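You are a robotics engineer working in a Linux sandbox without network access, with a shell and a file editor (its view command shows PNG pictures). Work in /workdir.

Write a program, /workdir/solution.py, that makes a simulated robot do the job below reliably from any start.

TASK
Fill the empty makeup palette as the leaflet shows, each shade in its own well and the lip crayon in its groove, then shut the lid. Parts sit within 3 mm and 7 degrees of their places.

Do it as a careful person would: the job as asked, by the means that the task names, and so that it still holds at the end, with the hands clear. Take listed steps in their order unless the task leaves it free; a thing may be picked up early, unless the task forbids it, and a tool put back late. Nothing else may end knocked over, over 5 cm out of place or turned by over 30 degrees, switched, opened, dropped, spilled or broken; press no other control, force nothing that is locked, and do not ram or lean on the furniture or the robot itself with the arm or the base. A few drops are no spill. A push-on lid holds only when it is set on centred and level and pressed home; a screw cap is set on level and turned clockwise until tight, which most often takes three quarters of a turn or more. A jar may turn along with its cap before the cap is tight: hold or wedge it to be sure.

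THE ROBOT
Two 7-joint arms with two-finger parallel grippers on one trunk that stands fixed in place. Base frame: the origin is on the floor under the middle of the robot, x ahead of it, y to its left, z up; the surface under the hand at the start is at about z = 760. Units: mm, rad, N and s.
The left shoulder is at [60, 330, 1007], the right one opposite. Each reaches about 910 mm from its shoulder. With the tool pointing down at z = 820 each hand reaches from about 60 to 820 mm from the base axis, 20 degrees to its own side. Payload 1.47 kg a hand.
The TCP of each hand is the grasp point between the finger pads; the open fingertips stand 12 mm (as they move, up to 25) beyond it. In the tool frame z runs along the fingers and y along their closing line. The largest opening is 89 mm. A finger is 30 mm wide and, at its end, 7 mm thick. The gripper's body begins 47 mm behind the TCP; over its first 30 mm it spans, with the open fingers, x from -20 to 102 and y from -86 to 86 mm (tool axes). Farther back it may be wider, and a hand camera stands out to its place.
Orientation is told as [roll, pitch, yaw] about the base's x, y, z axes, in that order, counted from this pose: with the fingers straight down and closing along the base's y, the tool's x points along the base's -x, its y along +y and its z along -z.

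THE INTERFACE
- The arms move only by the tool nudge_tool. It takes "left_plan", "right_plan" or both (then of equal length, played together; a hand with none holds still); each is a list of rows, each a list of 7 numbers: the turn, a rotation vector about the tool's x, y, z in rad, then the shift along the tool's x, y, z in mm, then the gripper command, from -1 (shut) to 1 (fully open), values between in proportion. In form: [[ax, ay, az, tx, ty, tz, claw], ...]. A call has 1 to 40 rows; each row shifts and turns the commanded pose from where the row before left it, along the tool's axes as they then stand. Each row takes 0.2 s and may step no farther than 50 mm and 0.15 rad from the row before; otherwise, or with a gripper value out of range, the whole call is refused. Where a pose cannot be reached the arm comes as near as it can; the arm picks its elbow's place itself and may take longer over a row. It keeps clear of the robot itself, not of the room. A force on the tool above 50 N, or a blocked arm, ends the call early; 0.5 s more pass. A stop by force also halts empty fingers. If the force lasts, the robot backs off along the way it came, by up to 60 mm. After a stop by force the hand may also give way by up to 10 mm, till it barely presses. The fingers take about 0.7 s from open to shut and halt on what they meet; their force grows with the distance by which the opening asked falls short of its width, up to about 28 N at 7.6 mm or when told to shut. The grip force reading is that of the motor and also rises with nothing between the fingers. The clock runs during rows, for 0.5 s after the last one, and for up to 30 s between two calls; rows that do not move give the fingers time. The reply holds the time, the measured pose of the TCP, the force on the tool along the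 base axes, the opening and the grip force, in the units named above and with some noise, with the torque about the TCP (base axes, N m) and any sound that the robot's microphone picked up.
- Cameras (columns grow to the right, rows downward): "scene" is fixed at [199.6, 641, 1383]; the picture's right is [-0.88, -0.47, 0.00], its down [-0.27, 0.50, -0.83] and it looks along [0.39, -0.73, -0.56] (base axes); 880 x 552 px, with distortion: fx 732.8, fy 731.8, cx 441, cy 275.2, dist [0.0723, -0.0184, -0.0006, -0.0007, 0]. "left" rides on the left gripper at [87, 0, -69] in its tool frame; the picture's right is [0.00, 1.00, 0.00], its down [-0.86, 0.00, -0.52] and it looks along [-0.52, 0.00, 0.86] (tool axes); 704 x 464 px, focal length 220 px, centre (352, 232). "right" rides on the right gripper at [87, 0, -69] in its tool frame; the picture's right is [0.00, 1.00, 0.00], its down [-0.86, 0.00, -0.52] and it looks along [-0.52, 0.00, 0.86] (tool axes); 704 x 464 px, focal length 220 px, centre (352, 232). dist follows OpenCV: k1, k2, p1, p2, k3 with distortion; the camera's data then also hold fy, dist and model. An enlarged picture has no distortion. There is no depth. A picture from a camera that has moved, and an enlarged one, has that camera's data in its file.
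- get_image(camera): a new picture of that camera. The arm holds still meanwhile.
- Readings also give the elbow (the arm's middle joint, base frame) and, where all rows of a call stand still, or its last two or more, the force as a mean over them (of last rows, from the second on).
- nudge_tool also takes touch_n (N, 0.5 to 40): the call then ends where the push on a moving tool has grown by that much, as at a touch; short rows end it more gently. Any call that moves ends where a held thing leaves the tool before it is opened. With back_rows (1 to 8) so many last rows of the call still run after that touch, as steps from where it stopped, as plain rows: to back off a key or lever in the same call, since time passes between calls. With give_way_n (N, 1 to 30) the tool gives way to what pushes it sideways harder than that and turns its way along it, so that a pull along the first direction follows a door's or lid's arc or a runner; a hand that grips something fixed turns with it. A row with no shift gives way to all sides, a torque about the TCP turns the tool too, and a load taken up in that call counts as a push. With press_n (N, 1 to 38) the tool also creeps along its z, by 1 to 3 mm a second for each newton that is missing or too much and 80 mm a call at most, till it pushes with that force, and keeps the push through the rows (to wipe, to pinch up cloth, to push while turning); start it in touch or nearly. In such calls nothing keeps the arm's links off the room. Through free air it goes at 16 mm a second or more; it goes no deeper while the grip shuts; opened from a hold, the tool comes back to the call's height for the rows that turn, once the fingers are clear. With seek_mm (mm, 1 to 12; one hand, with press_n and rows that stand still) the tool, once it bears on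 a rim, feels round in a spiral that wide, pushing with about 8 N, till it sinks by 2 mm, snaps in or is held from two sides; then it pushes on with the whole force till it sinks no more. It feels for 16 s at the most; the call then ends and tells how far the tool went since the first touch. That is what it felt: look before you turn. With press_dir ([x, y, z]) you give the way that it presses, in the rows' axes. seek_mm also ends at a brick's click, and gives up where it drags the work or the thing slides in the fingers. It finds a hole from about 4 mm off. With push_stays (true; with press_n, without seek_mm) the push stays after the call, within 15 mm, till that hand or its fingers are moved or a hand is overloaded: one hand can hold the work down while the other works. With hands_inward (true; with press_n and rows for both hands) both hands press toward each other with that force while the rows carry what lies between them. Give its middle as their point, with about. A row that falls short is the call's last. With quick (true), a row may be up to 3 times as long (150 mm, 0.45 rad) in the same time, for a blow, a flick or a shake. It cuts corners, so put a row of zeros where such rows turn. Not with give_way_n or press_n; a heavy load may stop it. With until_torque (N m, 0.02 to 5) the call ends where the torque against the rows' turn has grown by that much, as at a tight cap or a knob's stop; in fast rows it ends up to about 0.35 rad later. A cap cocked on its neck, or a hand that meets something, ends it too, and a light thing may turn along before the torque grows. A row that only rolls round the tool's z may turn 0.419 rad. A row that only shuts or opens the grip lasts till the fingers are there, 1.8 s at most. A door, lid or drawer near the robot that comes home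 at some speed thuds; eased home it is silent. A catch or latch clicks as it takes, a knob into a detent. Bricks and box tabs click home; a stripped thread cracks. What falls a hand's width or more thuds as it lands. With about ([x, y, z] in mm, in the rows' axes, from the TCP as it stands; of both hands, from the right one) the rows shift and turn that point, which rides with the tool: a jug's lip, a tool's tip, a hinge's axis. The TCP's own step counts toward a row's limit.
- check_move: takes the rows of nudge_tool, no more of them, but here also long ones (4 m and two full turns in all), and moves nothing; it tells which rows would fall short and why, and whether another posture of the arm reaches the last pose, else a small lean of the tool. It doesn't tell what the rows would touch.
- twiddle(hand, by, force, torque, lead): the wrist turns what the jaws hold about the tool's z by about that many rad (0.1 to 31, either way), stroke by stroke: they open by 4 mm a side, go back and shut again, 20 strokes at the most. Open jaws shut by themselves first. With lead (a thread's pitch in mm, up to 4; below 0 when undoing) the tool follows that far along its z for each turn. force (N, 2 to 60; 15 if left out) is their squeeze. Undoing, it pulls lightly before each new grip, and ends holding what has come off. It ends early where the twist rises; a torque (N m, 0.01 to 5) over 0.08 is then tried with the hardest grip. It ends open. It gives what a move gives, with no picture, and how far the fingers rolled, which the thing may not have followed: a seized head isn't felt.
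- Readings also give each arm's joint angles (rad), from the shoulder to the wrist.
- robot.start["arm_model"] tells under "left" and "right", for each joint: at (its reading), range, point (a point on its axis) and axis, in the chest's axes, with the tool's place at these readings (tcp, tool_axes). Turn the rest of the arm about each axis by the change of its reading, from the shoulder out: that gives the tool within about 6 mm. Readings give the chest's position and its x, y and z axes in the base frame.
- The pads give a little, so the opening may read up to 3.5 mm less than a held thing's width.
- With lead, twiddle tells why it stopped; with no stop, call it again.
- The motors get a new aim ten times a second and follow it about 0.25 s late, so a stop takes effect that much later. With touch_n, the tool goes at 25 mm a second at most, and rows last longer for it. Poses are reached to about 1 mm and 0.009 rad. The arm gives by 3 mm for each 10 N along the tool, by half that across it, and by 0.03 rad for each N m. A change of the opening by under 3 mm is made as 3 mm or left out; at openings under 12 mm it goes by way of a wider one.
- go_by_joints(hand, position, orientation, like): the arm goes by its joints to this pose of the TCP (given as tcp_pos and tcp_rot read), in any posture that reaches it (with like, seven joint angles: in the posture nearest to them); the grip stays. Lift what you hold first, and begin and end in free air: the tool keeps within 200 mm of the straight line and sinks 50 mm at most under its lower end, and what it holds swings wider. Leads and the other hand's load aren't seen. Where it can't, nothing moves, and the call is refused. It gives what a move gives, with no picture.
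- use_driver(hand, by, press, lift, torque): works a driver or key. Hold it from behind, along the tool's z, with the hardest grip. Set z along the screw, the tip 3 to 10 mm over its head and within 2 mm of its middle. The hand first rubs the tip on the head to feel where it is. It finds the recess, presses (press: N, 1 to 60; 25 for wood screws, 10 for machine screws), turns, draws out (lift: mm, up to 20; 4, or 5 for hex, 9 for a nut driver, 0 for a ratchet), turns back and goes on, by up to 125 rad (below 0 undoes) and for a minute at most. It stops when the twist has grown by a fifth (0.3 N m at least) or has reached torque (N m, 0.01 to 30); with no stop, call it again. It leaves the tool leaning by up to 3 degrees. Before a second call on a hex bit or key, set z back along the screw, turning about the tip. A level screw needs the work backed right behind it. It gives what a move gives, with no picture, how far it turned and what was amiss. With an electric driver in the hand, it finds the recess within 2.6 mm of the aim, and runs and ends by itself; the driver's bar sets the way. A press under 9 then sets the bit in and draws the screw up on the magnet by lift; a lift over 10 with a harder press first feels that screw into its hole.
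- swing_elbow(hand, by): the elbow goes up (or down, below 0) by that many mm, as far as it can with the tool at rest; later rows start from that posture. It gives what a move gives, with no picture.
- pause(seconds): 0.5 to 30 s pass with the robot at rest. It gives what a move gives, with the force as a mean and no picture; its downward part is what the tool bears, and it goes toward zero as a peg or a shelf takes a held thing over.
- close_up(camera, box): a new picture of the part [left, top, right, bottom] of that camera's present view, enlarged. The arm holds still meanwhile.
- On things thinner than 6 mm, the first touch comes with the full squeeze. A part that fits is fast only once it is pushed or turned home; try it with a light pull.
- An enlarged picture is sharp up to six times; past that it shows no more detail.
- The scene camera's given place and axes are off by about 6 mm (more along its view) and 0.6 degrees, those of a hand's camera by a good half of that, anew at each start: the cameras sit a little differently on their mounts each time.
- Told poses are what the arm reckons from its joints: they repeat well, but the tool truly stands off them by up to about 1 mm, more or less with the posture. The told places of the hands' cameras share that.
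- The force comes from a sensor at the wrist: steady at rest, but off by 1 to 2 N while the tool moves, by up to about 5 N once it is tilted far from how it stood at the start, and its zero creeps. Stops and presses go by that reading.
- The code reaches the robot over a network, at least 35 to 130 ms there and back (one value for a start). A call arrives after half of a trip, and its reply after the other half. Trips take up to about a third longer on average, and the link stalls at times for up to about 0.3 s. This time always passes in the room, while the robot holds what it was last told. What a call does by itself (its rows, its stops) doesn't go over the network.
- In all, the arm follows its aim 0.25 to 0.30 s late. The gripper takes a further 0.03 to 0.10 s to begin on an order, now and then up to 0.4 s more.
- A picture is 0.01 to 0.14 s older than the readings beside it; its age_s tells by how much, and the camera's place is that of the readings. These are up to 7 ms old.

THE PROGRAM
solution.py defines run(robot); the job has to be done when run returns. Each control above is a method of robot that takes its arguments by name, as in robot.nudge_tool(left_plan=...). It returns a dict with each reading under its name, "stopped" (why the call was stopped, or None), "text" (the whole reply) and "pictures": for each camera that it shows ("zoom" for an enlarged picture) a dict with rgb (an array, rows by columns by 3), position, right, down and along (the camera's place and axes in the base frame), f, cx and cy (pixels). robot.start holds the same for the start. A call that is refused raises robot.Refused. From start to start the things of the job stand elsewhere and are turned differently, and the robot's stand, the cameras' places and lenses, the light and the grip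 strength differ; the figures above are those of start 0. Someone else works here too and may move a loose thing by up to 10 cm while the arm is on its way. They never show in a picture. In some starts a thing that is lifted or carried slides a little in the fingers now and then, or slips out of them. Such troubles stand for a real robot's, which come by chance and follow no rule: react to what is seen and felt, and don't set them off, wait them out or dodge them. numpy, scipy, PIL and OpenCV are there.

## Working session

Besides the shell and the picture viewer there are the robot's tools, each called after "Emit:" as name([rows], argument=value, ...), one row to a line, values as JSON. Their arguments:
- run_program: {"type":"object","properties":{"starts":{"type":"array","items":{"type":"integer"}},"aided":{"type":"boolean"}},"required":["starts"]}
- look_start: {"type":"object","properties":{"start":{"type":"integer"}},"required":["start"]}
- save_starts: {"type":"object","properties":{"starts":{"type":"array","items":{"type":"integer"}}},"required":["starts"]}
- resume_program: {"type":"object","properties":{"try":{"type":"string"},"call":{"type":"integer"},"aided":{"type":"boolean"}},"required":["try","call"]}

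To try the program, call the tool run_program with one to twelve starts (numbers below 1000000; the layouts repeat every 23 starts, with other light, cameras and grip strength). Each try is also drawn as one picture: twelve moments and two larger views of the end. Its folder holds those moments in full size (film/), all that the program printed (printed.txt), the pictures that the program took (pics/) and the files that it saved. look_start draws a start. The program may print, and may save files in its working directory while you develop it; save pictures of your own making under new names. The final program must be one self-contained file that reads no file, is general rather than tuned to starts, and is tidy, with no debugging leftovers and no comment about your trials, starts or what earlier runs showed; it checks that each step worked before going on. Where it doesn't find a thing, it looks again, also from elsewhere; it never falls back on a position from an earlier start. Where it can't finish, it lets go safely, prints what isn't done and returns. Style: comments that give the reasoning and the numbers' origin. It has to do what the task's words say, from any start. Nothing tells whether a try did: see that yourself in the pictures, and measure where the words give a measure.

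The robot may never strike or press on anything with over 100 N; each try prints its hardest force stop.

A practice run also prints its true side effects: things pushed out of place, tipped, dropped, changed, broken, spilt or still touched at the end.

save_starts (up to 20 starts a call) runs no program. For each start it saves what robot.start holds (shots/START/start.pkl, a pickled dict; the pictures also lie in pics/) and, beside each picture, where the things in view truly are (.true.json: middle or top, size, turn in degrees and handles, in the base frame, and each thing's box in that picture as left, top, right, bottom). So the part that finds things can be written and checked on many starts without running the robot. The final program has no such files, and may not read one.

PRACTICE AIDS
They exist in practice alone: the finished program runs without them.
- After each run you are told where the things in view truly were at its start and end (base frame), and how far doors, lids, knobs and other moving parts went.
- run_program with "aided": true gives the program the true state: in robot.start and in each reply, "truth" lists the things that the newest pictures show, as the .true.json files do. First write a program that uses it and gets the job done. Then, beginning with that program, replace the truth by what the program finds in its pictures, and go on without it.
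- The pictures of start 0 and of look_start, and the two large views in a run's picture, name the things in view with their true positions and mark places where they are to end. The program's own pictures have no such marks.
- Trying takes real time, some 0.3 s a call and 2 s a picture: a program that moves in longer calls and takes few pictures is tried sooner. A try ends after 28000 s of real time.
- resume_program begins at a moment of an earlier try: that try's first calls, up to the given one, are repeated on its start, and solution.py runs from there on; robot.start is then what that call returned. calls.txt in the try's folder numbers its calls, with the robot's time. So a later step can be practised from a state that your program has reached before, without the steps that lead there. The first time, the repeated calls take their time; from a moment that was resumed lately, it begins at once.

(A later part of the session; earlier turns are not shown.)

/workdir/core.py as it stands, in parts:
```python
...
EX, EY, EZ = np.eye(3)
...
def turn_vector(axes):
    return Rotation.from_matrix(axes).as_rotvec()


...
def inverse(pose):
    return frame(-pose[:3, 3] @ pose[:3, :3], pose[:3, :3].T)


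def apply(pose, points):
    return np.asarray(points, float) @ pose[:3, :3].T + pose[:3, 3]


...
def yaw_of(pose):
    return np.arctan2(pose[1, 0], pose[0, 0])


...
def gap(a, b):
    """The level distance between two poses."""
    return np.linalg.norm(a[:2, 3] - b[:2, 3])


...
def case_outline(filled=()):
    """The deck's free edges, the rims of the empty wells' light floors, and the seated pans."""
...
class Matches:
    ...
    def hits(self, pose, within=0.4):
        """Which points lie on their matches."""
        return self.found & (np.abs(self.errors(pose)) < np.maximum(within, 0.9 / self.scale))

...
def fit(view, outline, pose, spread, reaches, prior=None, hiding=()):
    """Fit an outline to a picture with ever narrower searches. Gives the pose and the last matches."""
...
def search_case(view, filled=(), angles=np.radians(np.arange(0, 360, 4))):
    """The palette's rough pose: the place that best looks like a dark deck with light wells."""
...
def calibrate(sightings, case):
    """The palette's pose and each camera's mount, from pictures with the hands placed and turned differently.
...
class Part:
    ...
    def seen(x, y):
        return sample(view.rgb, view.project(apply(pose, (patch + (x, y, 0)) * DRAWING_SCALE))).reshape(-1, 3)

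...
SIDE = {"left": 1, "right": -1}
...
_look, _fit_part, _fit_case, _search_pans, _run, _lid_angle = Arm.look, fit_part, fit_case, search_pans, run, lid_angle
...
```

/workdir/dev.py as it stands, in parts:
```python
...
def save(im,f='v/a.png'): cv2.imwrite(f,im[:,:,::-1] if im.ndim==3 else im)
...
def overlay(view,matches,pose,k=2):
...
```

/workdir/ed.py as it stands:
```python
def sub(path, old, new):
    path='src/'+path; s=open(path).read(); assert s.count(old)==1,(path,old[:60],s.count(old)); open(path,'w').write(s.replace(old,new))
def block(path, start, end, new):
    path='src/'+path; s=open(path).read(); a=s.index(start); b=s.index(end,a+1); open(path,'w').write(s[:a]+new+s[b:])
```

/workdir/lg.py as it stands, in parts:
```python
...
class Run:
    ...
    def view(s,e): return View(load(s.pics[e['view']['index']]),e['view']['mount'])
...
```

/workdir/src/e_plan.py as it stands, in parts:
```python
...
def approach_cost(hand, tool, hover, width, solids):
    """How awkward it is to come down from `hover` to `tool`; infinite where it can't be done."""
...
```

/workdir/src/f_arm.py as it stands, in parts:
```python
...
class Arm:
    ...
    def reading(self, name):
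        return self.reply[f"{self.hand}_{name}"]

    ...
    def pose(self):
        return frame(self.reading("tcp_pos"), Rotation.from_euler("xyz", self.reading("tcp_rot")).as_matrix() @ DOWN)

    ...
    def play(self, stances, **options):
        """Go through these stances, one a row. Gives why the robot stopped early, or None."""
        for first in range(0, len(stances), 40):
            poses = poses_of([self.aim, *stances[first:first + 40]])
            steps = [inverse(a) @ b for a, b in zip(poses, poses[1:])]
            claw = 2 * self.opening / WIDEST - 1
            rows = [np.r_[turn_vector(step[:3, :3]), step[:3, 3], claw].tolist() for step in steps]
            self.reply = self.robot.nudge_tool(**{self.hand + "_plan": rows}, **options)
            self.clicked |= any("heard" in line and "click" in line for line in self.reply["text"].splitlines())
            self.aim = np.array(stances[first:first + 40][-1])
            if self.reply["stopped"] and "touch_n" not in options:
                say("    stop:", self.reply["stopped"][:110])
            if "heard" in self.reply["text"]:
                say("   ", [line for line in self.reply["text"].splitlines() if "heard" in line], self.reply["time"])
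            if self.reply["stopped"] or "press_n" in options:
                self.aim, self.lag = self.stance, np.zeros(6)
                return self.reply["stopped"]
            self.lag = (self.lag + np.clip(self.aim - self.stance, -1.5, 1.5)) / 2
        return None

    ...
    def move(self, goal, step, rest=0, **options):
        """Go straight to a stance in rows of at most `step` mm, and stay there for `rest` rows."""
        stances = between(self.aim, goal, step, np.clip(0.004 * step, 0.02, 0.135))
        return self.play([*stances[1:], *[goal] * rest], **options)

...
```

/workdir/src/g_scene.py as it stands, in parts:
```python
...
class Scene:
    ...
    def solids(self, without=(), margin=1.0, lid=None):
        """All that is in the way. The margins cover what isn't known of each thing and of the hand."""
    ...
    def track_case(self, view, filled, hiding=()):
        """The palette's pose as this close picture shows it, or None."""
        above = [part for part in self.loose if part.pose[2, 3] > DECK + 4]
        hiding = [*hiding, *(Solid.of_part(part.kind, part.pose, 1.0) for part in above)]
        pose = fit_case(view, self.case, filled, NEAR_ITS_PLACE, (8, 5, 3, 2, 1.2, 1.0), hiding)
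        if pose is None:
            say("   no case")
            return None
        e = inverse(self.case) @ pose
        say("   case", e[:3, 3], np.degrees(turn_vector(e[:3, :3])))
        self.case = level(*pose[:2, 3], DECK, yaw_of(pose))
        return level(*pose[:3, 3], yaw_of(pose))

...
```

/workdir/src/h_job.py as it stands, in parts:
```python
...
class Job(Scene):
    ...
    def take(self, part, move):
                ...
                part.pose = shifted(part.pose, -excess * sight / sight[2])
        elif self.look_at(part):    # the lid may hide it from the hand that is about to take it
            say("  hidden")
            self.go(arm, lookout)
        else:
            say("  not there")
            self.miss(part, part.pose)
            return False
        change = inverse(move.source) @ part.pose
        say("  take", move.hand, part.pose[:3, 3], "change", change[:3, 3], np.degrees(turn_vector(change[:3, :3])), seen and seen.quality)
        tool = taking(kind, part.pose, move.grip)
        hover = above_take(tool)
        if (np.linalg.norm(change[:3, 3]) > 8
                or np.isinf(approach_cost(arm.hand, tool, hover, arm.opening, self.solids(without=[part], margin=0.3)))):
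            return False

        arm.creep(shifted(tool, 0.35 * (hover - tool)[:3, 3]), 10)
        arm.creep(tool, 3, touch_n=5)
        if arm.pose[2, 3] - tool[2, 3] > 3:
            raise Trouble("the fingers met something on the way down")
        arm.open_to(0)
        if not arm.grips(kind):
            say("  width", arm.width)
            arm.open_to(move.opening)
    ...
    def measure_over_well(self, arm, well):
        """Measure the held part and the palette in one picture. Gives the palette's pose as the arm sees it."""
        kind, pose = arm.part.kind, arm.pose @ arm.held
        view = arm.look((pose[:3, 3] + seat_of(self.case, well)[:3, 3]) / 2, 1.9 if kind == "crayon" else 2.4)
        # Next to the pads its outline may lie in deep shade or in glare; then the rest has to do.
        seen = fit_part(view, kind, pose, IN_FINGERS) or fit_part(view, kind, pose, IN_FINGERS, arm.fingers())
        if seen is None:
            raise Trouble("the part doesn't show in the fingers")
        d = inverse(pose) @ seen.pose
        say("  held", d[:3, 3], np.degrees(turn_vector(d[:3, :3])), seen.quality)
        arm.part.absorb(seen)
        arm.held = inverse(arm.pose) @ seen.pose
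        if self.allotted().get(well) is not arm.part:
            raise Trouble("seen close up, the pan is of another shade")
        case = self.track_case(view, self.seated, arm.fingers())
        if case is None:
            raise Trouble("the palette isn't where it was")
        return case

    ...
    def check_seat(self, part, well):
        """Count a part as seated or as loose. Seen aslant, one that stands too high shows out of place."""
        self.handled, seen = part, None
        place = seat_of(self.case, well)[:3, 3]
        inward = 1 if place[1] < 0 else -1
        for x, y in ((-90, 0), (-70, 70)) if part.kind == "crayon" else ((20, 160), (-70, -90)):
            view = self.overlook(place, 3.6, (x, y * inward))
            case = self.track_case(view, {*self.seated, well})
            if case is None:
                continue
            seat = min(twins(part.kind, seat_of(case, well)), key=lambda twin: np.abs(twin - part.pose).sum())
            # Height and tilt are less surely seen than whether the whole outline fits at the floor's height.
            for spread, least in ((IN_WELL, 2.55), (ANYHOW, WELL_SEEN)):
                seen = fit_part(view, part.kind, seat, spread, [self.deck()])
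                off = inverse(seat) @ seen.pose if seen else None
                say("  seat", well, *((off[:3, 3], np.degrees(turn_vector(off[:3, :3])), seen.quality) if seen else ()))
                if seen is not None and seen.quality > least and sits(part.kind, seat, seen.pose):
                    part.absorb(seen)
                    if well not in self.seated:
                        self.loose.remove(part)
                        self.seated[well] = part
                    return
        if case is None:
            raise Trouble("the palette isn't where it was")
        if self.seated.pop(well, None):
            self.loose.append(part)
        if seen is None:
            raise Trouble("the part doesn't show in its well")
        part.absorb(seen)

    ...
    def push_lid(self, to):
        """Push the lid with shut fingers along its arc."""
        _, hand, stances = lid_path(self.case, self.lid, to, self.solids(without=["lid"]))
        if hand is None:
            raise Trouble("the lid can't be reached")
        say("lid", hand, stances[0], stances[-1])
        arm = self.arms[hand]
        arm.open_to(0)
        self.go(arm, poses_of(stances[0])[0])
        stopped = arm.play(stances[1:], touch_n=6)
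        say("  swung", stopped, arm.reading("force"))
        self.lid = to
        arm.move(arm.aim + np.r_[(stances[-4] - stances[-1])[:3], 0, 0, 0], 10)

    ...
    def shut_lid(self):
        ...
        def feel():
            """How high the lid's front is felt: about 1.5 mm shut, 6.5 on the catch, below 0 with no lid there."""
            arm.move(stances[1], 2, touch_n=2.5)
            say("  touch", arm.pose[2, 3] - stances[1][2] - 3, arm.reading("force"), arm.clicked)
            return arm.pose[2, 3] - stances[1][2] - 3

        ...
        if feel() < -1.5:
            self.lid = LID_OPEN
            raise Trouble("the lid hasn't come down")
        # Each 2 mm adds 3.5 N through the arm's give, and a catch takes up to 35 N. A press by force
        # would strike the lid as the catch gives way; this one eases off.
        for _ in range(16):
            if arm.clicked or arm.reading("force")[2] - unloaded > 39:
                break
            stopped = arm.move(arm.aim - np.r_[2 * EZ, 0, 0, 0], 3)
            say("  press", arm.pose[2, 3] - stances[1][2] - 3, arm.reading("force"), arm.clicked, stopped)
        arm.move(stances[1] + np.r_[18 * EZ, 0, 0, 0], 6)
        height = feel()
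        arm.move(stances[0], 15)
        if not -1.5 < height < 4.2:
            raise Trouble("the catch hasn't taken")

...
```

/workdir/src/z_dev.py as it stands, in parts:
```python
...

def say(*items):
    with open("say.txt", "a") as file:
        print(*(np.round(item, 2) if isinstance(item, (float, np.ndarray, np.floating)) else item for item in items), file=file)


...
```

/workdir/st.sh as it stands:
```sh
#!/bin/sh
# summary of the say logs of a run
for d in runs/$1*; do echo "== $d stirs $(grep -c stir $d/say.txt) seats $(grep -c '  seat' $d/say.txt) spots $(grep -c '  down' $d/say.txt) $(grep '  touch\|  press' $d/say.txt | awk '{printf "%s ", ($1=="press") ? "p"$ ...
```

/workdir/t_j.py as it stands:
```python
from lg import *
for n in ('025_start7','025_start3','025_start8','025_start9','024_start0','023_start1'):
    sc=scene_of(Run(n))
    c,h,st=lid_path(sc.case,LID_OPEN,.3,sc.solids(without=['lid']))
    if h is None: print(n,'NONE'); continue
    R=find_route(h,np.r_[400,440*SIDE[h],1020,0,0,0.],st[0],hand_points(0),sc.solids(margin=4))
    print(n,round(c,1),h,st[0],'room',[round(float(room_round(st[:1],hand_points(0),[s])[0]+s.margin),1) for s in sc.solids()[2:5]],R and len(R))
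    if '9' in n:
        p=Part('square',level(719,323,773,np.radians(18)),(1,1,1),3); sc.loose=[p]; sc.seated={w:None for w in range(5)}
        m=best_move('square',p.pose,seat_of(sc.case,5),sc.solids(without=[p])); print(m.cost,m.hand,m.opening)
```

```bash
cd /workdir && python3 - <<'EOF'
from ed import *
sub('f_arm.py','''            if self.reply["stopped"] and "touch_n" not in options:
                say("    stop:", self.reply["stopped"][:110])
            if "heard" in self.reply["text"]:
                say("   ", [line for line in self.reply["text"].splitlines() if "heard" in line], self.reply["time"])
''','''            say(*news(self.reply, options))
''')
sub('g_scene.py','''        e = inverse(self.case) @ pose
        say("   case", e[:3, 3], np.degrees(turn_vector(e[:3, :3])))
''','''        say("   case", *diff(self.case, pose))
''')
sub('h_job.py','''        d = inverse(pose) @ seen.pose
        say("  held", d[:3, 3], np.degrees(turn_vector(d[:3, :3])), seen.quality)
''','''        say("  held", *diff(pose, seen.pose), seen.quality)
''')
sub('h_job.py','''        change = inverse(move.source) @ part.pose
        say("  take", move.hand, part.pose[:3, 3], "change", change[:3, 3], np.degrees(turn_vector(change[:3, :3])), seen and seen.quality)
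''','''        say("  take", move.hand, part.pose[:3, 3], "change", *diff(move.source, part.pose), seen and seen.quality)
''')
sub('h_job.py','''        if (np.linalg.norm(change[:3, 3]) > 8
                or np.isinf(approach_cost(arm.hand, tool, hover, arm.opening, self.solids(without=[part], margin=0.3)))):
            return False
''','''        cost = approach_cost(arm.hand, tool, hover, arm.opening, self.solids(without=[part], margin=0.3))
        if np.isinf(cost) or np.linalg.norm((part.pose - move.source)[:3, 3]) > 8:
            return False
''')
sub('h_job.py','''                off = inverse(seat) @ seen.pose if seen else None
                say("  seat", well, *((off[:3, 3], np.degrees(turn_vector(off[:3, :3])), seen.quality) if seen else ()))
''','''                say("  seat", well, *((*diff(seat, seen.pose), seen.quality) if seen else ()))
''')
sub('h_job.py','''        stopped = arm.play(stances[1:], touch_n=6)
        say("  swung", stopped, arm.reading("force"))
''','''        arm.play(stances[1:], touch_n=6)
        say("  swung", arm.reply["stopped"], arm.reading("force"))
''')
sub('h_job.py','''            stopped = arm.move(arm.aim - np.r_[2 * EZ, 0, 0, 0], 3)
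''','''            arm.move(arm.aim - np.r_[2 * EZ, 0, 0, 0], 3)
''')
sub('h_job.py','''arm.clicked, stopped)''','''arm.clicked)''')
sub('z_dev.py','''def say(*items):
    with''','''def diff(a, b):
    e = inverse(a) @ b
    return e[:3, 3], np.degrees(turn_vector(e[:3, :3]))


def news(reply, options):
    items = ["    stop: " + reply["stopped"][:110]] if reply["stopped"] and "touch_n" not in options else []
    return items + [f"    {line} {reply['time']}" for line in reply["text"].splitlines() if "heard" in line]


def say(*items):
    if not items:
        return
    with''')
EOF
cat > final.sh <<'EOF'
#!/bin/sh
# the program without its logging
cat src/[a-y]_*.py | grep -v '^ *say(' > final.py
EOF
chmod +x final.sh; ./build.sh; ./final.sh; python3 names.py; python3 -c "import final"; awk 'length>120{print FILENAME": "FNR": "length}' final.py; wc final.py; python3 t_j.py
```

```text
unused []
final.py: 711: 121
 1827 11586 90903 final.py
025_start7 0.9 left [704.38  31.75 914.58   0.    -0.1   -0.22] room [12.0, 7.7, 4.2] 2
025_start3 4.4 left [801.    33.69 916.34   0.    -0.18  -0.45] room [12.0, 7.6, 7.6] 2
025_start8 2.9 right [ 799.28 -121.92  913.52   -1.57    0.1    -0.35] room [12.0, 7.4, 11.7] 2
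025_start9 3.7 left [800.79  82.32 916.31   0.    -0.15  -0.46] room [12.0, 7.5, 7.2] 3
1.328243967633734 left 42.0
024_start0 4.7 right [800.73 -23.87 916.34   0.     0.18  -0.44] room [12.0, 7.6, 7.5] 2
023_start1 0.9 right [537.78 -55.29 914.56   0.     0.12  -0.21] room [12.0, 7.1, 12.0] 1
```

Emit:
run_program(starts=[42,24,27,36])

```text
start 42: the program ran to its end; ended at 636 s after 400 calls; force stops 0; side effects: none; picture: runs/035_start42/film.png
truly, at the start (base frame, mm): refill case middle [587.0, -70.0, 773.0], turned -90.0 degrees; eyeshadow refill middle [460.0, 14.0, 773.0], turned -148.0 degrees; eyeshadow refill middle [507.0, 89.0, 773.0], turned 42.0 degrees; eyeshadow refill middle [496.0, -274.0, 773.0], turned -18.0 degrees; eyeshadow refill middle [465.0, 185.0, 773.0], turned 163.0 degrees; eyeshadow refill middle [470.0, -66.0, 773.0], turned 103.0 degrees; eyeshadow refill middle [523.0, 207.0, 771.0], turned -87.0 degrees; eyeshadow refill middle [406.0, 77.0, 770.0], turned -82.0 degrees; eyeshadow refill middle [505.0, -221.0, 773.0], turned -155.0 degrees; blush refill middle [638.0, 193.0, 773.0], turned 117.0 degrees; blush refill middle [690.0, -333.0, 772.0], turned 148.0 degrees; lip crayon middle [464.0, -134.0, 773.0], turned 30.0 degrees; project board middle [552.0, -70.0, 765.0], turned -90.0 degrees; refill case lid middle [696.0, -70.0, 833.0], turned to 120.0 degrees (shut 0.0, open 120.0); bangle middle [606.0, 348.0, 765.0], turned -124.0 degrees; palette leaflet middle [800.0, 5.0, 893.0], turned -90.0 degrees
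truly, at the end (base frame, mm): refill case middle [587.0, -70.0, 773.0], turned -90.0 degrees; eyeshadow refill middle [621.0, 18.0, 781.0], turned -180.0 degrees; eyeshadow refill middle [621.0, -25.0, 781.0], turned 0.0 degrees; eyeshadow refill middle [622.0, -66.0, 781.0], turned 90.0 degrees; eyeshadow refill middle [622.0, -109.0, 781.0], turned 179.0 degrees; eyeshadow refill middle [576.0, 17.0, 781.0], turned 90.0 degrees; eyeshadow refill middle [576.0, -24.0, 781.0], turned -90.0 degrees; eyeshadow refill middle [575.0, -66.0, 781.0], turned -90.0 degrees; eyeshadow refill middle [576.0, -109.0, 781.0], turned -180.0 degrees; blush refill middle [623.0, -155.0, 781.0], turned 117.0 degrees; blush refill middle [577.0, -155.0, 781.0], turned 149.0 degrees; lip crayon middle [541.0, -46.0, 781.0], turned 90.0 degrees; bangle middle [606.0, 348.0, 765.0], turned -124.0 degrees; swatch card middle [715.0, -510.0, 760.0], turned -84.0 degrees; brush washing bowl middle [761.0, 315.0, 789.0], turned -8.0 degrees
truly, parts that move: refill case lid turns from 0 (shut) to 120 (open) degrees: 120 at the start, -0 to 120 on the way, -0 at the end; mirror head turns from 0 (shut) to 180 (open) degrees: 0 at the start, 0 to 0 on the way, 0 at the end; mirror light knob turns from 0 (shut) to 120 (open) degrees: 0 at the start, 0 to 0 on the way, 0 at the end

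start 24: the program ran to its end; ended at 1244 s after 760 calls; force stops 0; side effects: none; picture: runs/035_start24/film.png
truly, at the start (base frame, mm): refill case middle [712.0, -55.0, 773.0], turned 89.0 degrees; eyeshadow refill middle [773.0, -347.0, 771.0], turned -54.0 degrees; eyeshadow refill middle [579.0, 70.0, 773.0], turned 146.0 degrees; eyeshadow refill middle [541.0, -282.0, 773.0], turned 40.0 degrees; eyeshadow refill middle [600.0, 220.0, 767.0], turned -74.0 degrees; eyeshadow refill middle [597.0, -344.0, 772.0], turned -149.0 degrees; eyeshadow refill middle [567.0, 154.0, 773.0], turned -117.0 degrees; eyeshadow refill middle [667.0, 142.0, 773.0], turned 88.0 degrees; eyeshadow refill middle [543.0, -218.0, 773.0], turned -49.0 degrees; blush refill middle [719.0, 168.0, 773.0], turned -11.0 degrees; blush refill middle [621.0, -273.0, 773.0], turned -76.0 degrees; lip crayon middle [525.0, -37.0, 773.0], turned -75.0 degrees; refill case lid middle [603.0, -53.0, 833.0], turned to 120.0 degrees (shut 0.0, open 120.0); bangle middle [677.0, 310.0, 765.0], turned -89.0 degrees; project board middle [652.0, -70.0, 765.0], turned -90.0 degrees
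truly, at the end (base frame, mm): refill case middle [713.0, -55.0, 773.0], turned 89.0 degrees; eyeshadow refill middle [677.0, -143.0, 781.0], turned -1.0 degrees; eyeshadow refill middle [678.0, -100.0, 781.0], turned 89.0 degrees; eyeshadow refill middle [679.0, -58.0, 781.0], turned -1.0 degrees; eyeshadow refill middle [679.0, -16.0, 781.0], turned -91.0 degrees; eyeshadow refill middle [724.0, -143.0, 781.0], turned -91.0 degrees; eyeshadow refill middle [724.0, -101.0, 781.0], turned -91.0 degrees; eyeshadow refill middle [724.0, -59.0, 781.0], turned 89.0 degrees; eyeshadow refill middle [724.0, -18.0, 781.0], turned -1.0 degrees; blush refill middle [680.0, 30.0, 781.0], turned -11.0 degrees; blush refill middle [726.0, 30.0, 781.0], turned -76.0 degrees; lip crayon middle [758.0, -80.0, 781.0], turned -91.0 degrees; bangle middle [677.0, 310.0, 765.0], turned -89.0 degrees
truly, parts that move: refill case lid turns from 0 (shut) to 120 (open) degrees: 120 at the start, -0 to 120 on the way, -0 at the end; mirror light knob turns from 0 (shut) to 120 (open) degrees: 0 at the start, 0 to 0 on the way, 0 at the end; mirror head turns from 0 (shut) to 180 (open) degrees: 0 at the start, 0 to 0 on the way, 0 at the end

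start 27: the program ran to its end; ended at 868 s after 535 calls; force stops 0; side effects: none; picture: runs/035_start27/film.png
truly, at the start (base frame, mm): refill case middle [714.0, -75.0, 773.0], turned 92.0 degrees; eyeshadow refill middle [535.0, -305.0, 773.0], turned 145.0 degrees; eyeshadow refill middle [544.0, 155.0, 773.0], turned -58.0 degrees; eyeshadow refill middle [509.0, -247.0, 771.0], turned 152.0 degrees; eyeshadow refill middle [708.0, 103.0, 773.0], turned -159.0 degrees; eyeshadow refill middle [693.0, -280.0, 773.0], turned 172.0 degrees; eyeshadow refill middle [587.0, 36.0, 773.0], turned -149.0 degrees; eyeshadow refill middle [645.0, 103.0, 773.0], turned -63.0 degrees; eyeshadow refill middle [613.0, -348.0, 771.0], turned 51.0 degrees; blush refill middle [694.0, 177.0, 773.0], turned -152.0 degrees; blush refill middle [567.0, -162.0, 773.0], turned -127.0 degrees; lip crayon middle [547.0, -70.0, 773.0], turned -90.0 degrees; refill case lid middle [605.0, -78.0, 833.0], turned to 120.0 degrees (shut 0.0, open 120.0); project board middle [652.0, -70.0, 765.0], turned -90.0 degrees
truly, at the end (base frame, mm): refill case middle [717.0, -74.0, 773.0], turned 92.0 degrees; eyeshadow refill middle [685.0, -164.0, 781.0], turned -178.0 degrees; eyeshadow refill middle [684.0, -122.0, 781.0], turned -88.0 degrees; eyeshadow refill middle [682.0, -80.0, 781.0], turned -178.0 degrees; eyeshadow refill middle [681.0, -38.0, 781.0], turned -178.0 degrees; eyeshadow refill middle [731.0, -162.0, 781.0], turned -178.0 degrees; eyeshadow refill middle [730.0, -120.0, 781.0], turned -178.0 degrees; eyeshadow refill middle [728.0, -78.0, 781.0], turned -88.0 degrees; eyeshadow refill middle [727.0, -36.0, 781.0], turned 92.0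 degrees; blush refill middle [679.0, 9.0, 781.0], turned -149.0 degrees; blush refill middle [725.0, 11.0, 781.0], turned -125.0 degrees; lip crayon middle [763.0, -97.0, 781.0], turned 92.0 degrees; bangle middle [699.0, 345.0, 765.0], turned -58.0 degrees
truly, parts that move: refill case lid turns from 0 (shut) to 120 (open) degrees: 120 at the start, -0 to 120 on the way, -0 at the end; mirror light knob turns from 0 (shut) to 120 (open) degrees: 0 at the start, 0 to 0 on the way, 0 at the end; mirror head turns from 0 (shut) to 180 (open) degrees: 0 at the start, 0 to 0 on the way, 0 at the end

start 36: the program ran to its end; ended at 856 s after 556 calls; force stops 0; side effects: none; picture: runs/035_start36/film.png
truly, at the start (base frame, mm): refill case middle [679.0, -62.0, 773.0], turned -89.0 degrees; eyeshadow refill middle [522.0, -265.0, 773.0], turned 104.0 degrees; eyeshadow refill middle [578.0, 116.0, 773.0], turned -162.0 degrees; eyeshadow refill middle [731.0, -232.0, 773.0], turned -147.0 degrees; eyeshadow refill middle [756.0, 179.0, 773.0], turned -67.0 degrees; eyeshadow refill middle [773.0, -318.0, 773.0], turned 140.0 degrees; eyeshadow refill middle [531.0, 35.0, 773.0], turned 176.0 degrees; eyeshadow refill middle [688.0, 178.0, 773.0], turned 7.0 degrees; eyeshadow refill middle [573.0, -290.0, 773.0], turned 161.0 degrees; blush refill middle [603.0, 219.0, 770.0], turned -112.0 degrees; blush refill middle [679.0, -248.0, 773.0], turned 92.0 degrees; lip crayon middle [568.0, -88.0, 773.0], turned -49.0 degrees
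truly, at the end (base frame, mm): refill case middle [680.0, -62.0, 773.0], turned -89.0 degrees; eyeshadow refill middle [714.0, 26.0, 781.0], turned 91.0 degrees; eyeshadow refill middle [714.0, -16.0, 781.0], turned -179.0 degrees; eyeshadow refill middle [715.0, -58.0, 781.0], turned -179.0 degrees; eyeshadow refill middle [715.0, -100.0, 781.0], turned -89.0 degrees; eyeshadow refill middle [667.0, 26.0, 781.0], turned -179.0 degrees; eyeshadow refill middle [668.0, -17.0, 781.0], turned -179.0 degrees; eyeshadow refill middle [669.0, -59.0, 781.0], turned 1.0 degrees; eyeshadow refill middle [669.0, -101.0, 781.0], turned -179.0 degrees; blush refill middle [716.0, -146.0, 781.0], turned -110.0 degrees; blush refill middle [670.0, -148.0, 781.0], turned 92.0 degrees; lip crayon middle [634.0, -38.0, 781.0], turned -89.0 degrees; bangle middle [687.0, 348.0, 765.0], turned -92.0 degrees
truly, parts that move: refill case lid turns from 0 (shut) to 120 (open) degrees: 120 at the start, -0 to 120 on the way, -0 at the end; mirror light knob turns from 0 (shut) to 120 (open) degrees: 0 at the start, 0 to 0 on the way, 0 at the end; mirror head turns from 0 (shut) to 180 (open) degrees: 0 at the start, 0 to 0 on the way, 0 at the end
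```

```bash
cd /workdir; ./st.sh 035; cat runs/035*/printed.txt; grep -h swung runs/035*/say.txt | cut -c1-60;  cut -c1-150 runs/035_start24/say.txt | grep -v "   case\|  seat\|  press"
```

```text
== runs/035_start24 stirs 6 seats 22 spots 5 6.24 p2.1] p4.7] p5.8] p7.7] p9.6] p10.1] p10.1] 0.94 
      1   not there
      1 TROUBLE the palette isn't where it was
      3 TROUBLE the part has slid too far in the fingers
== runs/035_start27 stirs 6 seats 23 spots 2 6.03 p3.2] p4.3] p6.0] p6.1] p6.3] 1.03 
== runs/035_start36 stirs 2 seats 22 spots 2 6.91 p2.0] p4.4] p5.4] p8.3] p9.3] p9.4] 1.81 
      1 TROUBLE the left arm fell short
      1 TROUBLE the part slipped out
      1 short [567.47 -88.53 829.96   2.29  -0.    -0.  ] [-4.87 -3.27  1.54 -0.   -0.01  0.  ] [0
== runs/035_start42 stirs 3 seats 22 spots 0 6.51 p3.0] p5.8] p7.6] p10.2] p11.4] p11.5] 1.31 
  swung None [-0.4, 0.1, -0.5]
  swung None [-0.2, 0.1, 0.1]
  swung None [0.1, 0.5, 0.3]
  swung None [0.1, 0.4, -0.3]
  swung None [1.1, 0.1, -0.3]
  swung None [0.3, -0.1, -0.7]
TROUBLE the palette isn't where it was
  leaflet 1.0 [123.6  -90.97  41.77]
  lid seen 120.25 0.64
  round done {0: 0.21, 1: 0.11, 2: 0.12, 3: 0.07, 4: 0.13, 6: 0.09, 7: 0.17, 8: 0.17, 9: 0.09, 10: 0.0} 10
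case [711.69 -54.04 780.  ] 179.15 [array([ 4.93, -3.77,  1.81]), array([-2.73,  0.92,  0.33])]
well 0 [ 772.02 -345.96  771.57] [ 0.2  -0.07] False 143.0 137.4
  direct 2.59 right 42.0
  take right [ 771.82 -346.63  771.96] change [-0.48 -0.34  0.55] [-0.3  -0.12 -0.03] 3.0
  held [-0.11  0.29 -0.52] [ 0.25  0.04 -0.09] 2.72
   in [ 0.32 -0.17  3.99] drop 0.0
   stir [ 0.12  0.53 -0.41] [-0.4, -0.4, 2.2]
well 1 [579.39  70.19 771.78] [ 0.1  -0.04] False 192.4 188.9
  direct inf None None
  by spot 9.44 right [ 711.76 -214.09  773.  ]
  take right [578.07  70.22 773.  ] change [-0.7   1.11  1.23] [-0.2  -0.26 -0.16] 2.42
  down [ 0.36 -0.41  0.32] [-1.0, -0.3, 1.6]
well 1 [ 712.22 -213.53  773.14] [ 0.1  -0.05] False 196.3 245.1
  direct 1.26 right 42.0
  not there
well 1 [ 635.85 -198.5   772.75] [ 0.09 -0.04] False 196.3 266.2
  direct 3.61 right 42.0
  take right [ 635.96 -199.29  773.  ] change [-0.12  0.79  0.26] [0.12 0.8  0.09] 3.0
  held [ 0.09  0.87 -0.61] [ 0.83 -0.16  0.15] 2.86
   in [-0.45 -0.25  3.56] drop 0.0
   stir [ 0.25  0.25 -0.74] [0.5, 1.2, 1.6]
well 2 [ 541.54 -281.31  769.91] [ 0.11 -0.05] False 311.8 308.5
  direct 1.47 right 42.0
  take right [ 540.08 -282.27  772.43] change [0.07 1.77 2.5 ] [-0.37 -2.87  0.16] 2.91
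  held [-0.1  -0.76  0.12] [-1.12  0.03  0.08] 2.88
   in [-0.15  0.21  4.5 ] drop 0.0
   stir [-0.05  0.01 -0.5 ] [-1.2, -0.8, 0.7]
well 3 [601.2  221.19 765.17] [0.05 0.04] False 360.2 356.9
  direct 1.78 left 42.0
  take left [599.86 220.3  767.03] change [-0.51  1.54  1.86] [ 0.31 -0.22  0.22] 3.0
  held [-0.39 -0.89  0.88] [ 0.54 -0.35  0.15] 2.78
   in [-0.42 -0.01  0.79] drop 0.23
well 4 [ 596.98 -343.52  771.45] [ 0.12 -0.05] False 399.2 356.9
  direct 2.23 right 42.0
  take right [ 596.44 -343.71  772.41] change [-0.41  0.37  0.98] [-0.14  0.23 -0.23] 2.98
  held [-0.01  0.25 -0.14] [-0.04  0.17 -0.24] 2.93
   in [-0.27 -0.28  4.45] drop 0.0
   stir [-0.17 -0.18 -0.25] [-0.9, -0.5, 2.4]
well 5 [567.58 154.9  771.13] [-0.   -0.02] False 445.9 437.2
  direct 1.85 right 42.0
  take right [567.45 154.49 773.  ] change [0.36 0.07 1.88] [-0.12 -1.38 -0.2 ] 3.0
  held [-0.42  0.8  -0.19] [-2.55  0.03  0.37] 2.95
TROUBLE the part has slid too far in the fingers
  down [-0.5  0.1 -0.1] [-0.4, -0.9, 3.2]
  lid seen 120.25 0.69
well 5 [567.44 155.65 771.58] [ 0.01 -0.02] False 545.8 543.1
  direct 1.83 right 42.0
  take right [566.16 154.72 773.  ] change [-1.37  0.72  1.46] [-0.09  1.79  0.02] 2.98
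  held [-0.1  -0.42  1.02] [ 0.39 -0.22  0.05] 2.9
   in [-0.22 -0.3  -0.05] drop 0.29
well 6 [668.33 142.58 771.26] [-0.02  0.09] False 620.6 612.1
  direct 6.09 left 42.0
  by spot 2.03 left [562.71 136.5  773.  ]
  take left [666.25 142.43 773.  ] change [-0.24  2.07  1.75] [1.53 0.03 0.08] 2.78
  down [-0.81  0.4   0.83] [-0.2, -0.1, 0.2]
well 6 [563.27 137.63 771.69] [-0.02  0.09] False 674.2 640.5
  direct 2.02 right 42.0
  take right [563.44 137.39 772.96] change [0.24 0.18 1.26] [0.11 0.1  0.08] 3.0
  held [-0.59  0.98 -0.9 ] [-2.65  0.06  0.04] 2.9
TROUBLE the part has slid too far in the fingers
  down [-0.9 -0.4  0.1] [-0.1, -0.3, 0.4]
  lid seen 120.5 0.68
well 6 [562.38 137.7  772.01] [-0.01  0.11] False 771.2 768.5
  direct 2.0 right 42.0
  take right [562.43 137.6  772.76] change [0.09 0.05 0.74] [ 0.24  0.14 -0.02] 3.0
  held [-0.47  0.15 -0.38] [-0.26 -0.09  0.01] 2.98
   in [ 0.46 -0.15  0.79] drop 0.0
well 7 [ 543.07 -217.48  771.8 ] [0.14 0.09] False 839.1 835.9
  direct 5.09 right 42.0
  take right [ 543.03 -217.07  772.81] change [-0.33  0.23  1.01] [ 0.85 -0.1   0.14] 3.0
  held [-0.55  1.02  0.33] [-0.55  0.14  0.13] 2.98
   in [-0.74  0.55  2.71] drop 0.0
   stir [-0.44  0.25 -0.09] [0.9, 1.4, 2.8]
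well 8 [719.25 169.11 773.18] [0.13 0.11] False 904.3 901.0
  direct 1.02 left 48.0
  take left [718.44 168.48 773.  ] change [-0.64  0.81 -0.18] [-0.14  0.32  0.  ] 3.0
  held [ 0.11  0.69 -0.6 ] [ 0.53  0.21 -0.  ] 2.71
   in [ 0.21 -0.5   0.43] drop 0.0
well 9 [ 621.39 -272.41  772.57] [ 0.07 -0.06] False 937.5 945.8
  direct 3.9 right 48.0
  take right [ 620.47 -273.2   773.  ] change [-0.22  1.19  0.43] [-0.3  -0.07 -0.  ] 3.0
  held [-0.   -0.63  0.12] [ 0.54  0.31 -0.  ] 2.94
   in [ 0.07 -0.02  0.14] drop 0.0
well 10 [524.44 -36.24 772.3 ] [0. 0.] False 937.5 987.4
  direct 8.16 right 26.0
  by spot 8.16 left [562.43 136.46 773.  ]
  take right [525.   -36.86 772.65] change [-0.47  0.75  0.2 ] [-0.15  0.    0.02] 2.57
  held [ 0.26 -0.14  1.4 ] [-0.12 -0.   -0.06] 2.52
TROUBLE the part has slid too far in the fingers
  down [ 0.9 -0.3  0.1] [-1.0, 0.4, 2.5]
  lid seen 120.25 0.64
well 10 [525.35 -36.58 773.08] [0. 0.] False 937.5 1085.4
  direct 7.72 right 26.0
  by spot 7.72 left [552.48 135.94 773.  ]
  take right [525.63 -37.4  773.  ] change [-0.02  0.86 -0.09] [-0.02  0.    0.02] 2.57
  held [ 0.25 -0.62  0.02] [-0.18 -0.   -0.19] 2.46
   in [-0.24  0.61  4.49] drop 4.33
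   stir [0.06 0.41 3.59] [-0.4, -1.0, 2.4]
lid right [538.93 -54.92 914.56  -0.     0.12  -0.21] [747.32 -56.73 851.01   0.     0.12  -0.21]
  swung None [-0.4, 0.1, -0.5]
  touch 6.24 [-0.7, -0.1, 1.2] False
    heard: click 1235.1
  touch 0.94 [-0.4, -0.3, 0.7] True
```

```bash
cd /workdir && grep -B3 -A8 "^short" runs/035_start36/say.txt | cut -c1-220; python3 - <<'EOF'
from lg import *
r=Run('035_start24')
ims=[]
for i,e in enumerate(r.log[:18]):
    if e['what']=='case':
        print(i,e['by'],e['view'] and e['view']['hand'],e['view'] and e['view']['tcp'][:3,3],e['rough'][:3,3],None if e['result'] is None else e['result'][:3,3])
        if e['result'] is None and e['view']:
            v=r.view(e); pose,m=fit(v,case_outline(()),e['rough'],e['spread'],e['reaches'])
            print('   ',m.hits(pose).sum(),m.in_view.sum(),pose[:3,3])
            ims.append(overlay(v,m,pose,1))
save(np.vstack([np.hstack(ims[i:i+2]) for i in range(0,len(ims)-1,2)]))
EOF
```

```text
  seat 9 [-0.41 -0.7  -0.08] [ 0.01 -0.04  0.  ] 2.97
well 10 [567.51 -88.58 773.5 ] [0. 0.] False 661.6 653.4
  direct 2.94 left 26.0
short [567.47 -88.53 829.96   2.29  -0.    -0.  ] [-4.87 -3.27  1.54 -0.   -0.01  0.  ] [0.777, 0.782, -0.119, 1.306, 0.105, 1.058, -0.215]
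TROUBLE the left arm fell short
  lid seen 120.25 0.87
well 10 [567.51 -88.56 773.68] [0. 0.] False 676.4 686.2
  direct 2.94 left 26.0
  take left [567.77 -88.18 772.75] change [ 0.45  0.12 -0.93] [-0.33 -0.    0.13] 2.97
  held [-0.09  0.62  0.03] [-0.15 -0.    0.06] 2.52
   case [-0.5  -0.44  0.48] [ 0.14 -0.05 -0.45]
   in [ 0.45 -0.42  2.28] drop 2.17
0 find_case/persist None None [719. -60. 780.] None
1 find_case/persist None None [710. -48. 780.] [708.63 -47.73 780.4 ]
2 calibrate_cameras/persist left [ 688.9   82.8 1000.2] [708.63 -47.73 780.  ] None
    280 563 [714.57 -48.03 783.45]
3 calibrate_cameras/persist left [688.5 -77.6 999.7] [708.63 -47.73 780.  ] None
    245 492 [721.4  -52.12 770.06]
4 calibrate_cameras/persist left [708.4 -37.  964.4] [708.63 -47.73 780.  ] [715.46 -50.35 784.75]
5 calibrate_cameras/persist left [668.6  12.7 964.5] [708.63 -47.73 780.  ] None
    85 471 [707.98 -53.85 782.23]
6 calibrate_cameras/persist left [728.7  12.6 964.9] [708.63 -47.73 780.  ] [715.31 -51.97 785.25]
7 find_case/recover right [688.3 -47.4 999.8] [710. -48. 780.] [710.14 -49.48 779.45]
8 calibrate_cameras/persist left [689.9  80.8 999.9] [710.14 -49.48 780.  ] None
    282 564 [714.85 -48.54 783.07]
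9 calibrate_cameras/persist left [689.5 -79.1 999.9] [710.14 -49.48 780.  ] [713.58 -57.34 785.61]
10 calibrate_cameras/persist left [709.8 -39.2 964.4] [710.14 -49.48 780.  ] [715.26 -50.27 785.  ]
11 calibrate_cameras/persist left [669.6  11.3 964.7] [710.14 -49.48 780.  ] [716.58 -54.78 784.54]
12 calibrate_cameras/persist right [ 689.8 -179.5 1000.6] [710.14 -49.48 780.  ] [710.9  -48.97 780.33]
13 calibrate_cameras/persist right [ 689.6  -19.3 1000.2] [710.14 -49.48 780.  ] [710.21 -49.37 779.47]
14 calibrate_cameras/persist right [709.4 -58.8 964.8] [710.14 -49.48 780.  ] [716.   -52.51 780.41]
```

View /workdir/v/a.png

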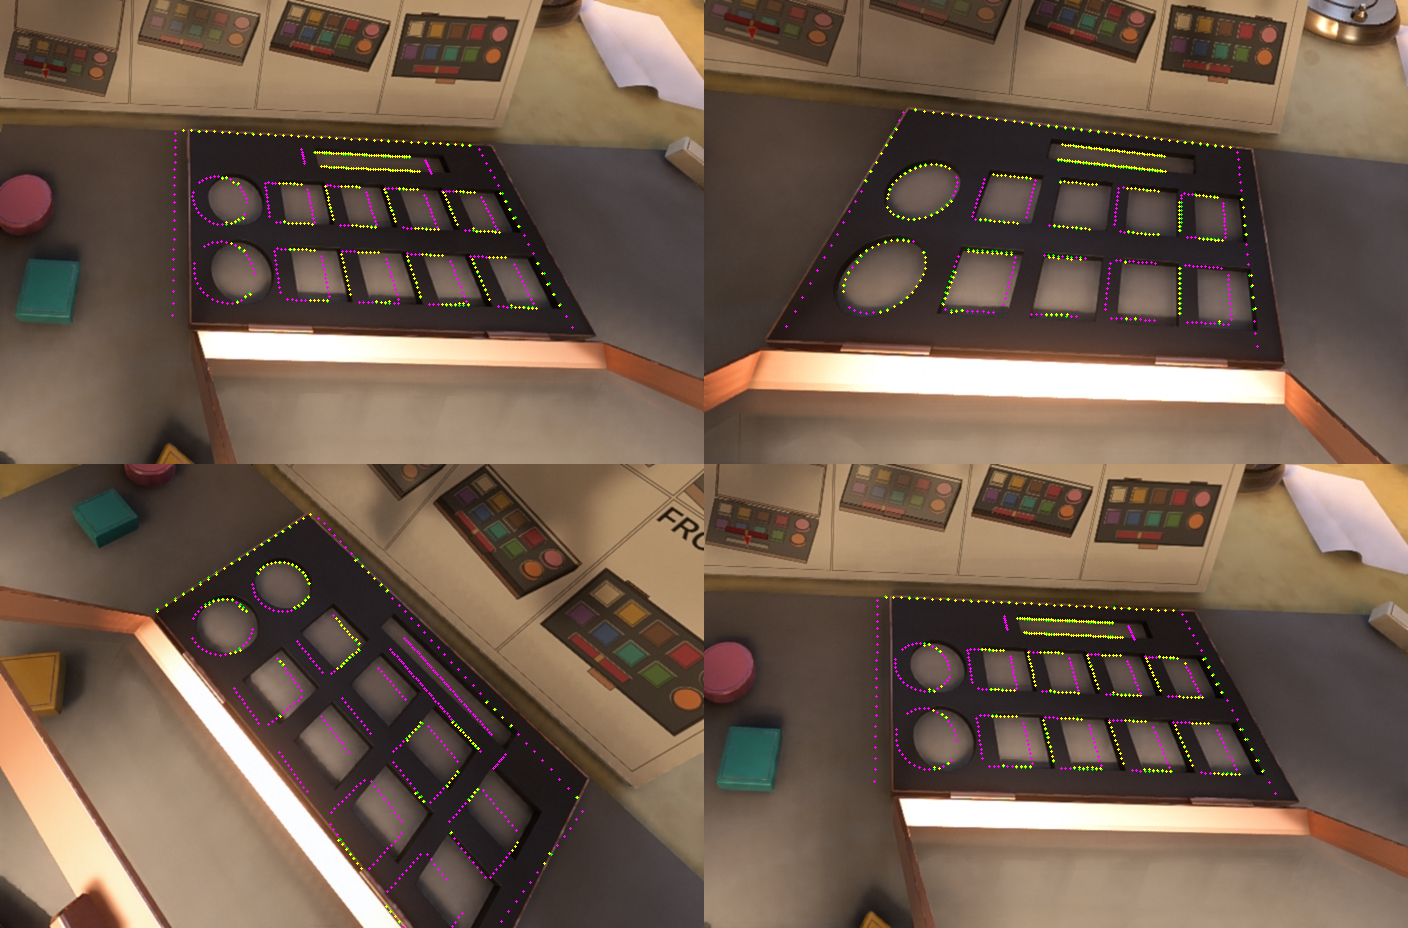

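```bash
cd /workdir && cat > t_s.py <<'EOF'
from lg import *
import core
from multiprocessing import Pool
def job(n):
    r=Run(n); out=[]; sight={h:[] for h in SIDE}; case=None
    for e in r.log:
        if e['what']=='case' and e['by'].startswith('calib'):
            v=r.view(e); case=e['rough']
            rough=search_case(v,(),yaw_of(case)+np.radians((-3,0,3)))
            p=core._fit_case(v,rough,(),e['spread'])
            out.append((round(float(gap(rough,case))), 'N' if p is None else 'new' if e['result'] is None else round(float(np.linalg.norm((p-e['result'])[:3,3])),1)))
            if p is not None: sight[e['view']['hand']].append((v.told,inverse(v.pose)@p))
    c,m=calibrate(sight,case)
    corners = np.array([(x, y, 0) for x in (-45, 45) for y in (-90, 90)])
    res=max(np.linalg.norm(apply(t@m[h]@s,corners)-apply(c,corners),axis=1).max() for h in SIDE for t,s in sight[h])
    return n,out,round(float(res),2)
names=[n[5:] for n in sorted(glob.glob('runs/02[3-8]*')+glob.glob('runs/030*')+glob.glob('runs/035*'))]
for x in Pool(2).map(job,names): print(*x)
EOF
time python3 t_s.py
```

```text
023_start0 [(1, 0.0), (1, 0.1), (3, 0.1), (5, 0.0), (3, 0.0), (2, 0.0)] 1.39
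023_start1 [(5, 0.0), (5, 0.0), (2, 0.1), (8, 0.0), (5, 0.0), (4, 0.1)] 1.48
023_start2 [(3, 0.0), (2, 0.0), (5, 0.1), (5, 0.1), (5, 0.0), (7, 0.3)] 1.35
023_start3 [(5, 0.0), (2, 0.0), (8, 0.1), (7, 0.1), (7, 0.0), (4, 0.0)] 1.6
023_start5 [(5, 0.1), (2, 0.0), (5, 0.1), (6, 0.0), (6, 0.0), (5, 0.0)] 0.85
023_start6 [(5, 0.1), (2, 0.1), (5, 0.1), (5, 0.0), (5, 0.0), (2, 0.0)] 1.44
024_start0 [(1, 0.1), (1, 0.1), (3, 0.0), (5, 0.0), (3, 0.1), (2, 0.0)] 1.36
025_start3 [(5, 0.0), (2, 0.0), (8, 0.2), (7, 0.0), (7, 0.0), (4, 0.0)] 1.31
025_start7 [(2, 0.0), (1, 0.0), (1, 0.1), (4, 0.0), (4, 0.0), (6, 0.0)] 1.48
025_start8 [(3, 0.1), (1, 0.1), (4, 0.1), (3, 0.1), (3, 0.1), (4, 0.0)] 1.22
025_start9 [(0, 0.0), (0, 0.1), (9, 0.1), (9, 0.1), (9, 'new'), (10, 0.1), (10, 'new'), (10, 0.0)] 1.45
026_start9 [(0, 0.0), (0, 0.1), (9, 0.1), (9, 0.0), (9, 0.0), (10, 0.1)] 1.71
027_start10 [(3, 0.1), (5, 0.0), (3, 0.0), (4, 0.1), (4, 0.1), (3, 0.0)] 1.33
027_start11 [(2, 0.1), (1, 0.0), (2, 0.1), (2, 0.1), (4, 0.0), (6, 0.0)] 1.0
027_start12 [(0, 0.1), (3, 0.1), (3, 0.0), (7, 0.0), (3, 0.0), (4, 0.1)] 1.1
027_start13 [(6, 0.1), (5, 0.1), (4, 0.1), (4, 0.0), (3, 0.1), (4, 0.1)] 1.02
027_start14 [(2, 0.0), (2, 0.1), (5, 0.1), (9, 0.0), (7, 0.0), (6, 0.0)] 1.44
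027_start15 [(4, 0.0), (2, 0.0), (8, 0.1), (8, 0.0), (8, 0.1), (3, 0.0)] 1.33
028_start16 [(3, 0.1), (3, 0.1), (5, 0.1), (5, 0.1), (2, 0.0), (4, 0.0)] 1.32
030_start17 [(5, 0.1), (3, 0.0), (3, 0.0), (3, 0.0), (3, 0.1), (6, 0.0)] 0.8
030_start18 [(2, 0.1), (1, 0.0), (12, 'new'), (5, 0.1), (7, 0.0), (10, 0.1), (10, 0.0)] 1.22
030_start19 [(3, 0.0), (1, 0.0), (6, 0.1), (3, 0.1), (3, 0.1), (6, 0.1)] 1.36
030_start20 [(1, 0.1), (2, 0.0), (4, 0.2), (5, 0.0), (5, 0.0), (6, 0.1)] 1.27
030_start21 [(2, 0.1), (4, 0.1), (9, 0.1), (5, 0.1), (6, 0.0), (8, 0.0)] 1.19
030_start22 [(6, 0.1), (3, 0.0), (1, 0.1), (7, 0.0), (8, 0.0), (5, 0.0)] 1.58
035_start24 [(14, 'new'), (12, 'new'), (7, 0.0), (12, 'new'), (8, 0.0), (12, 'new'), (10, 0.0), (6, 0.0), (10, 0.0), (1, 0.1), (1, 0.0), (9, 0.1)] 1.29
035_start27 [(4, 0.0), (1, 0.0), (4, 0.0), (3, 0.1), (3, 0.0), (1, 0.0)] 1.06
035_start36 [(3, 0.0), (1, 0.0), (1, 0.0), (2, 0.0), (4, 0.0), (5, 0.1)] 0.85
035_start42 [(1, 0.1), (4, 0.0), (7, 0.1), (7, 0.0), (7, 0.0), (4, 0.0)] 1.27
real	0m11.457s
user	0m18.364s
sys	0m0.809s
```

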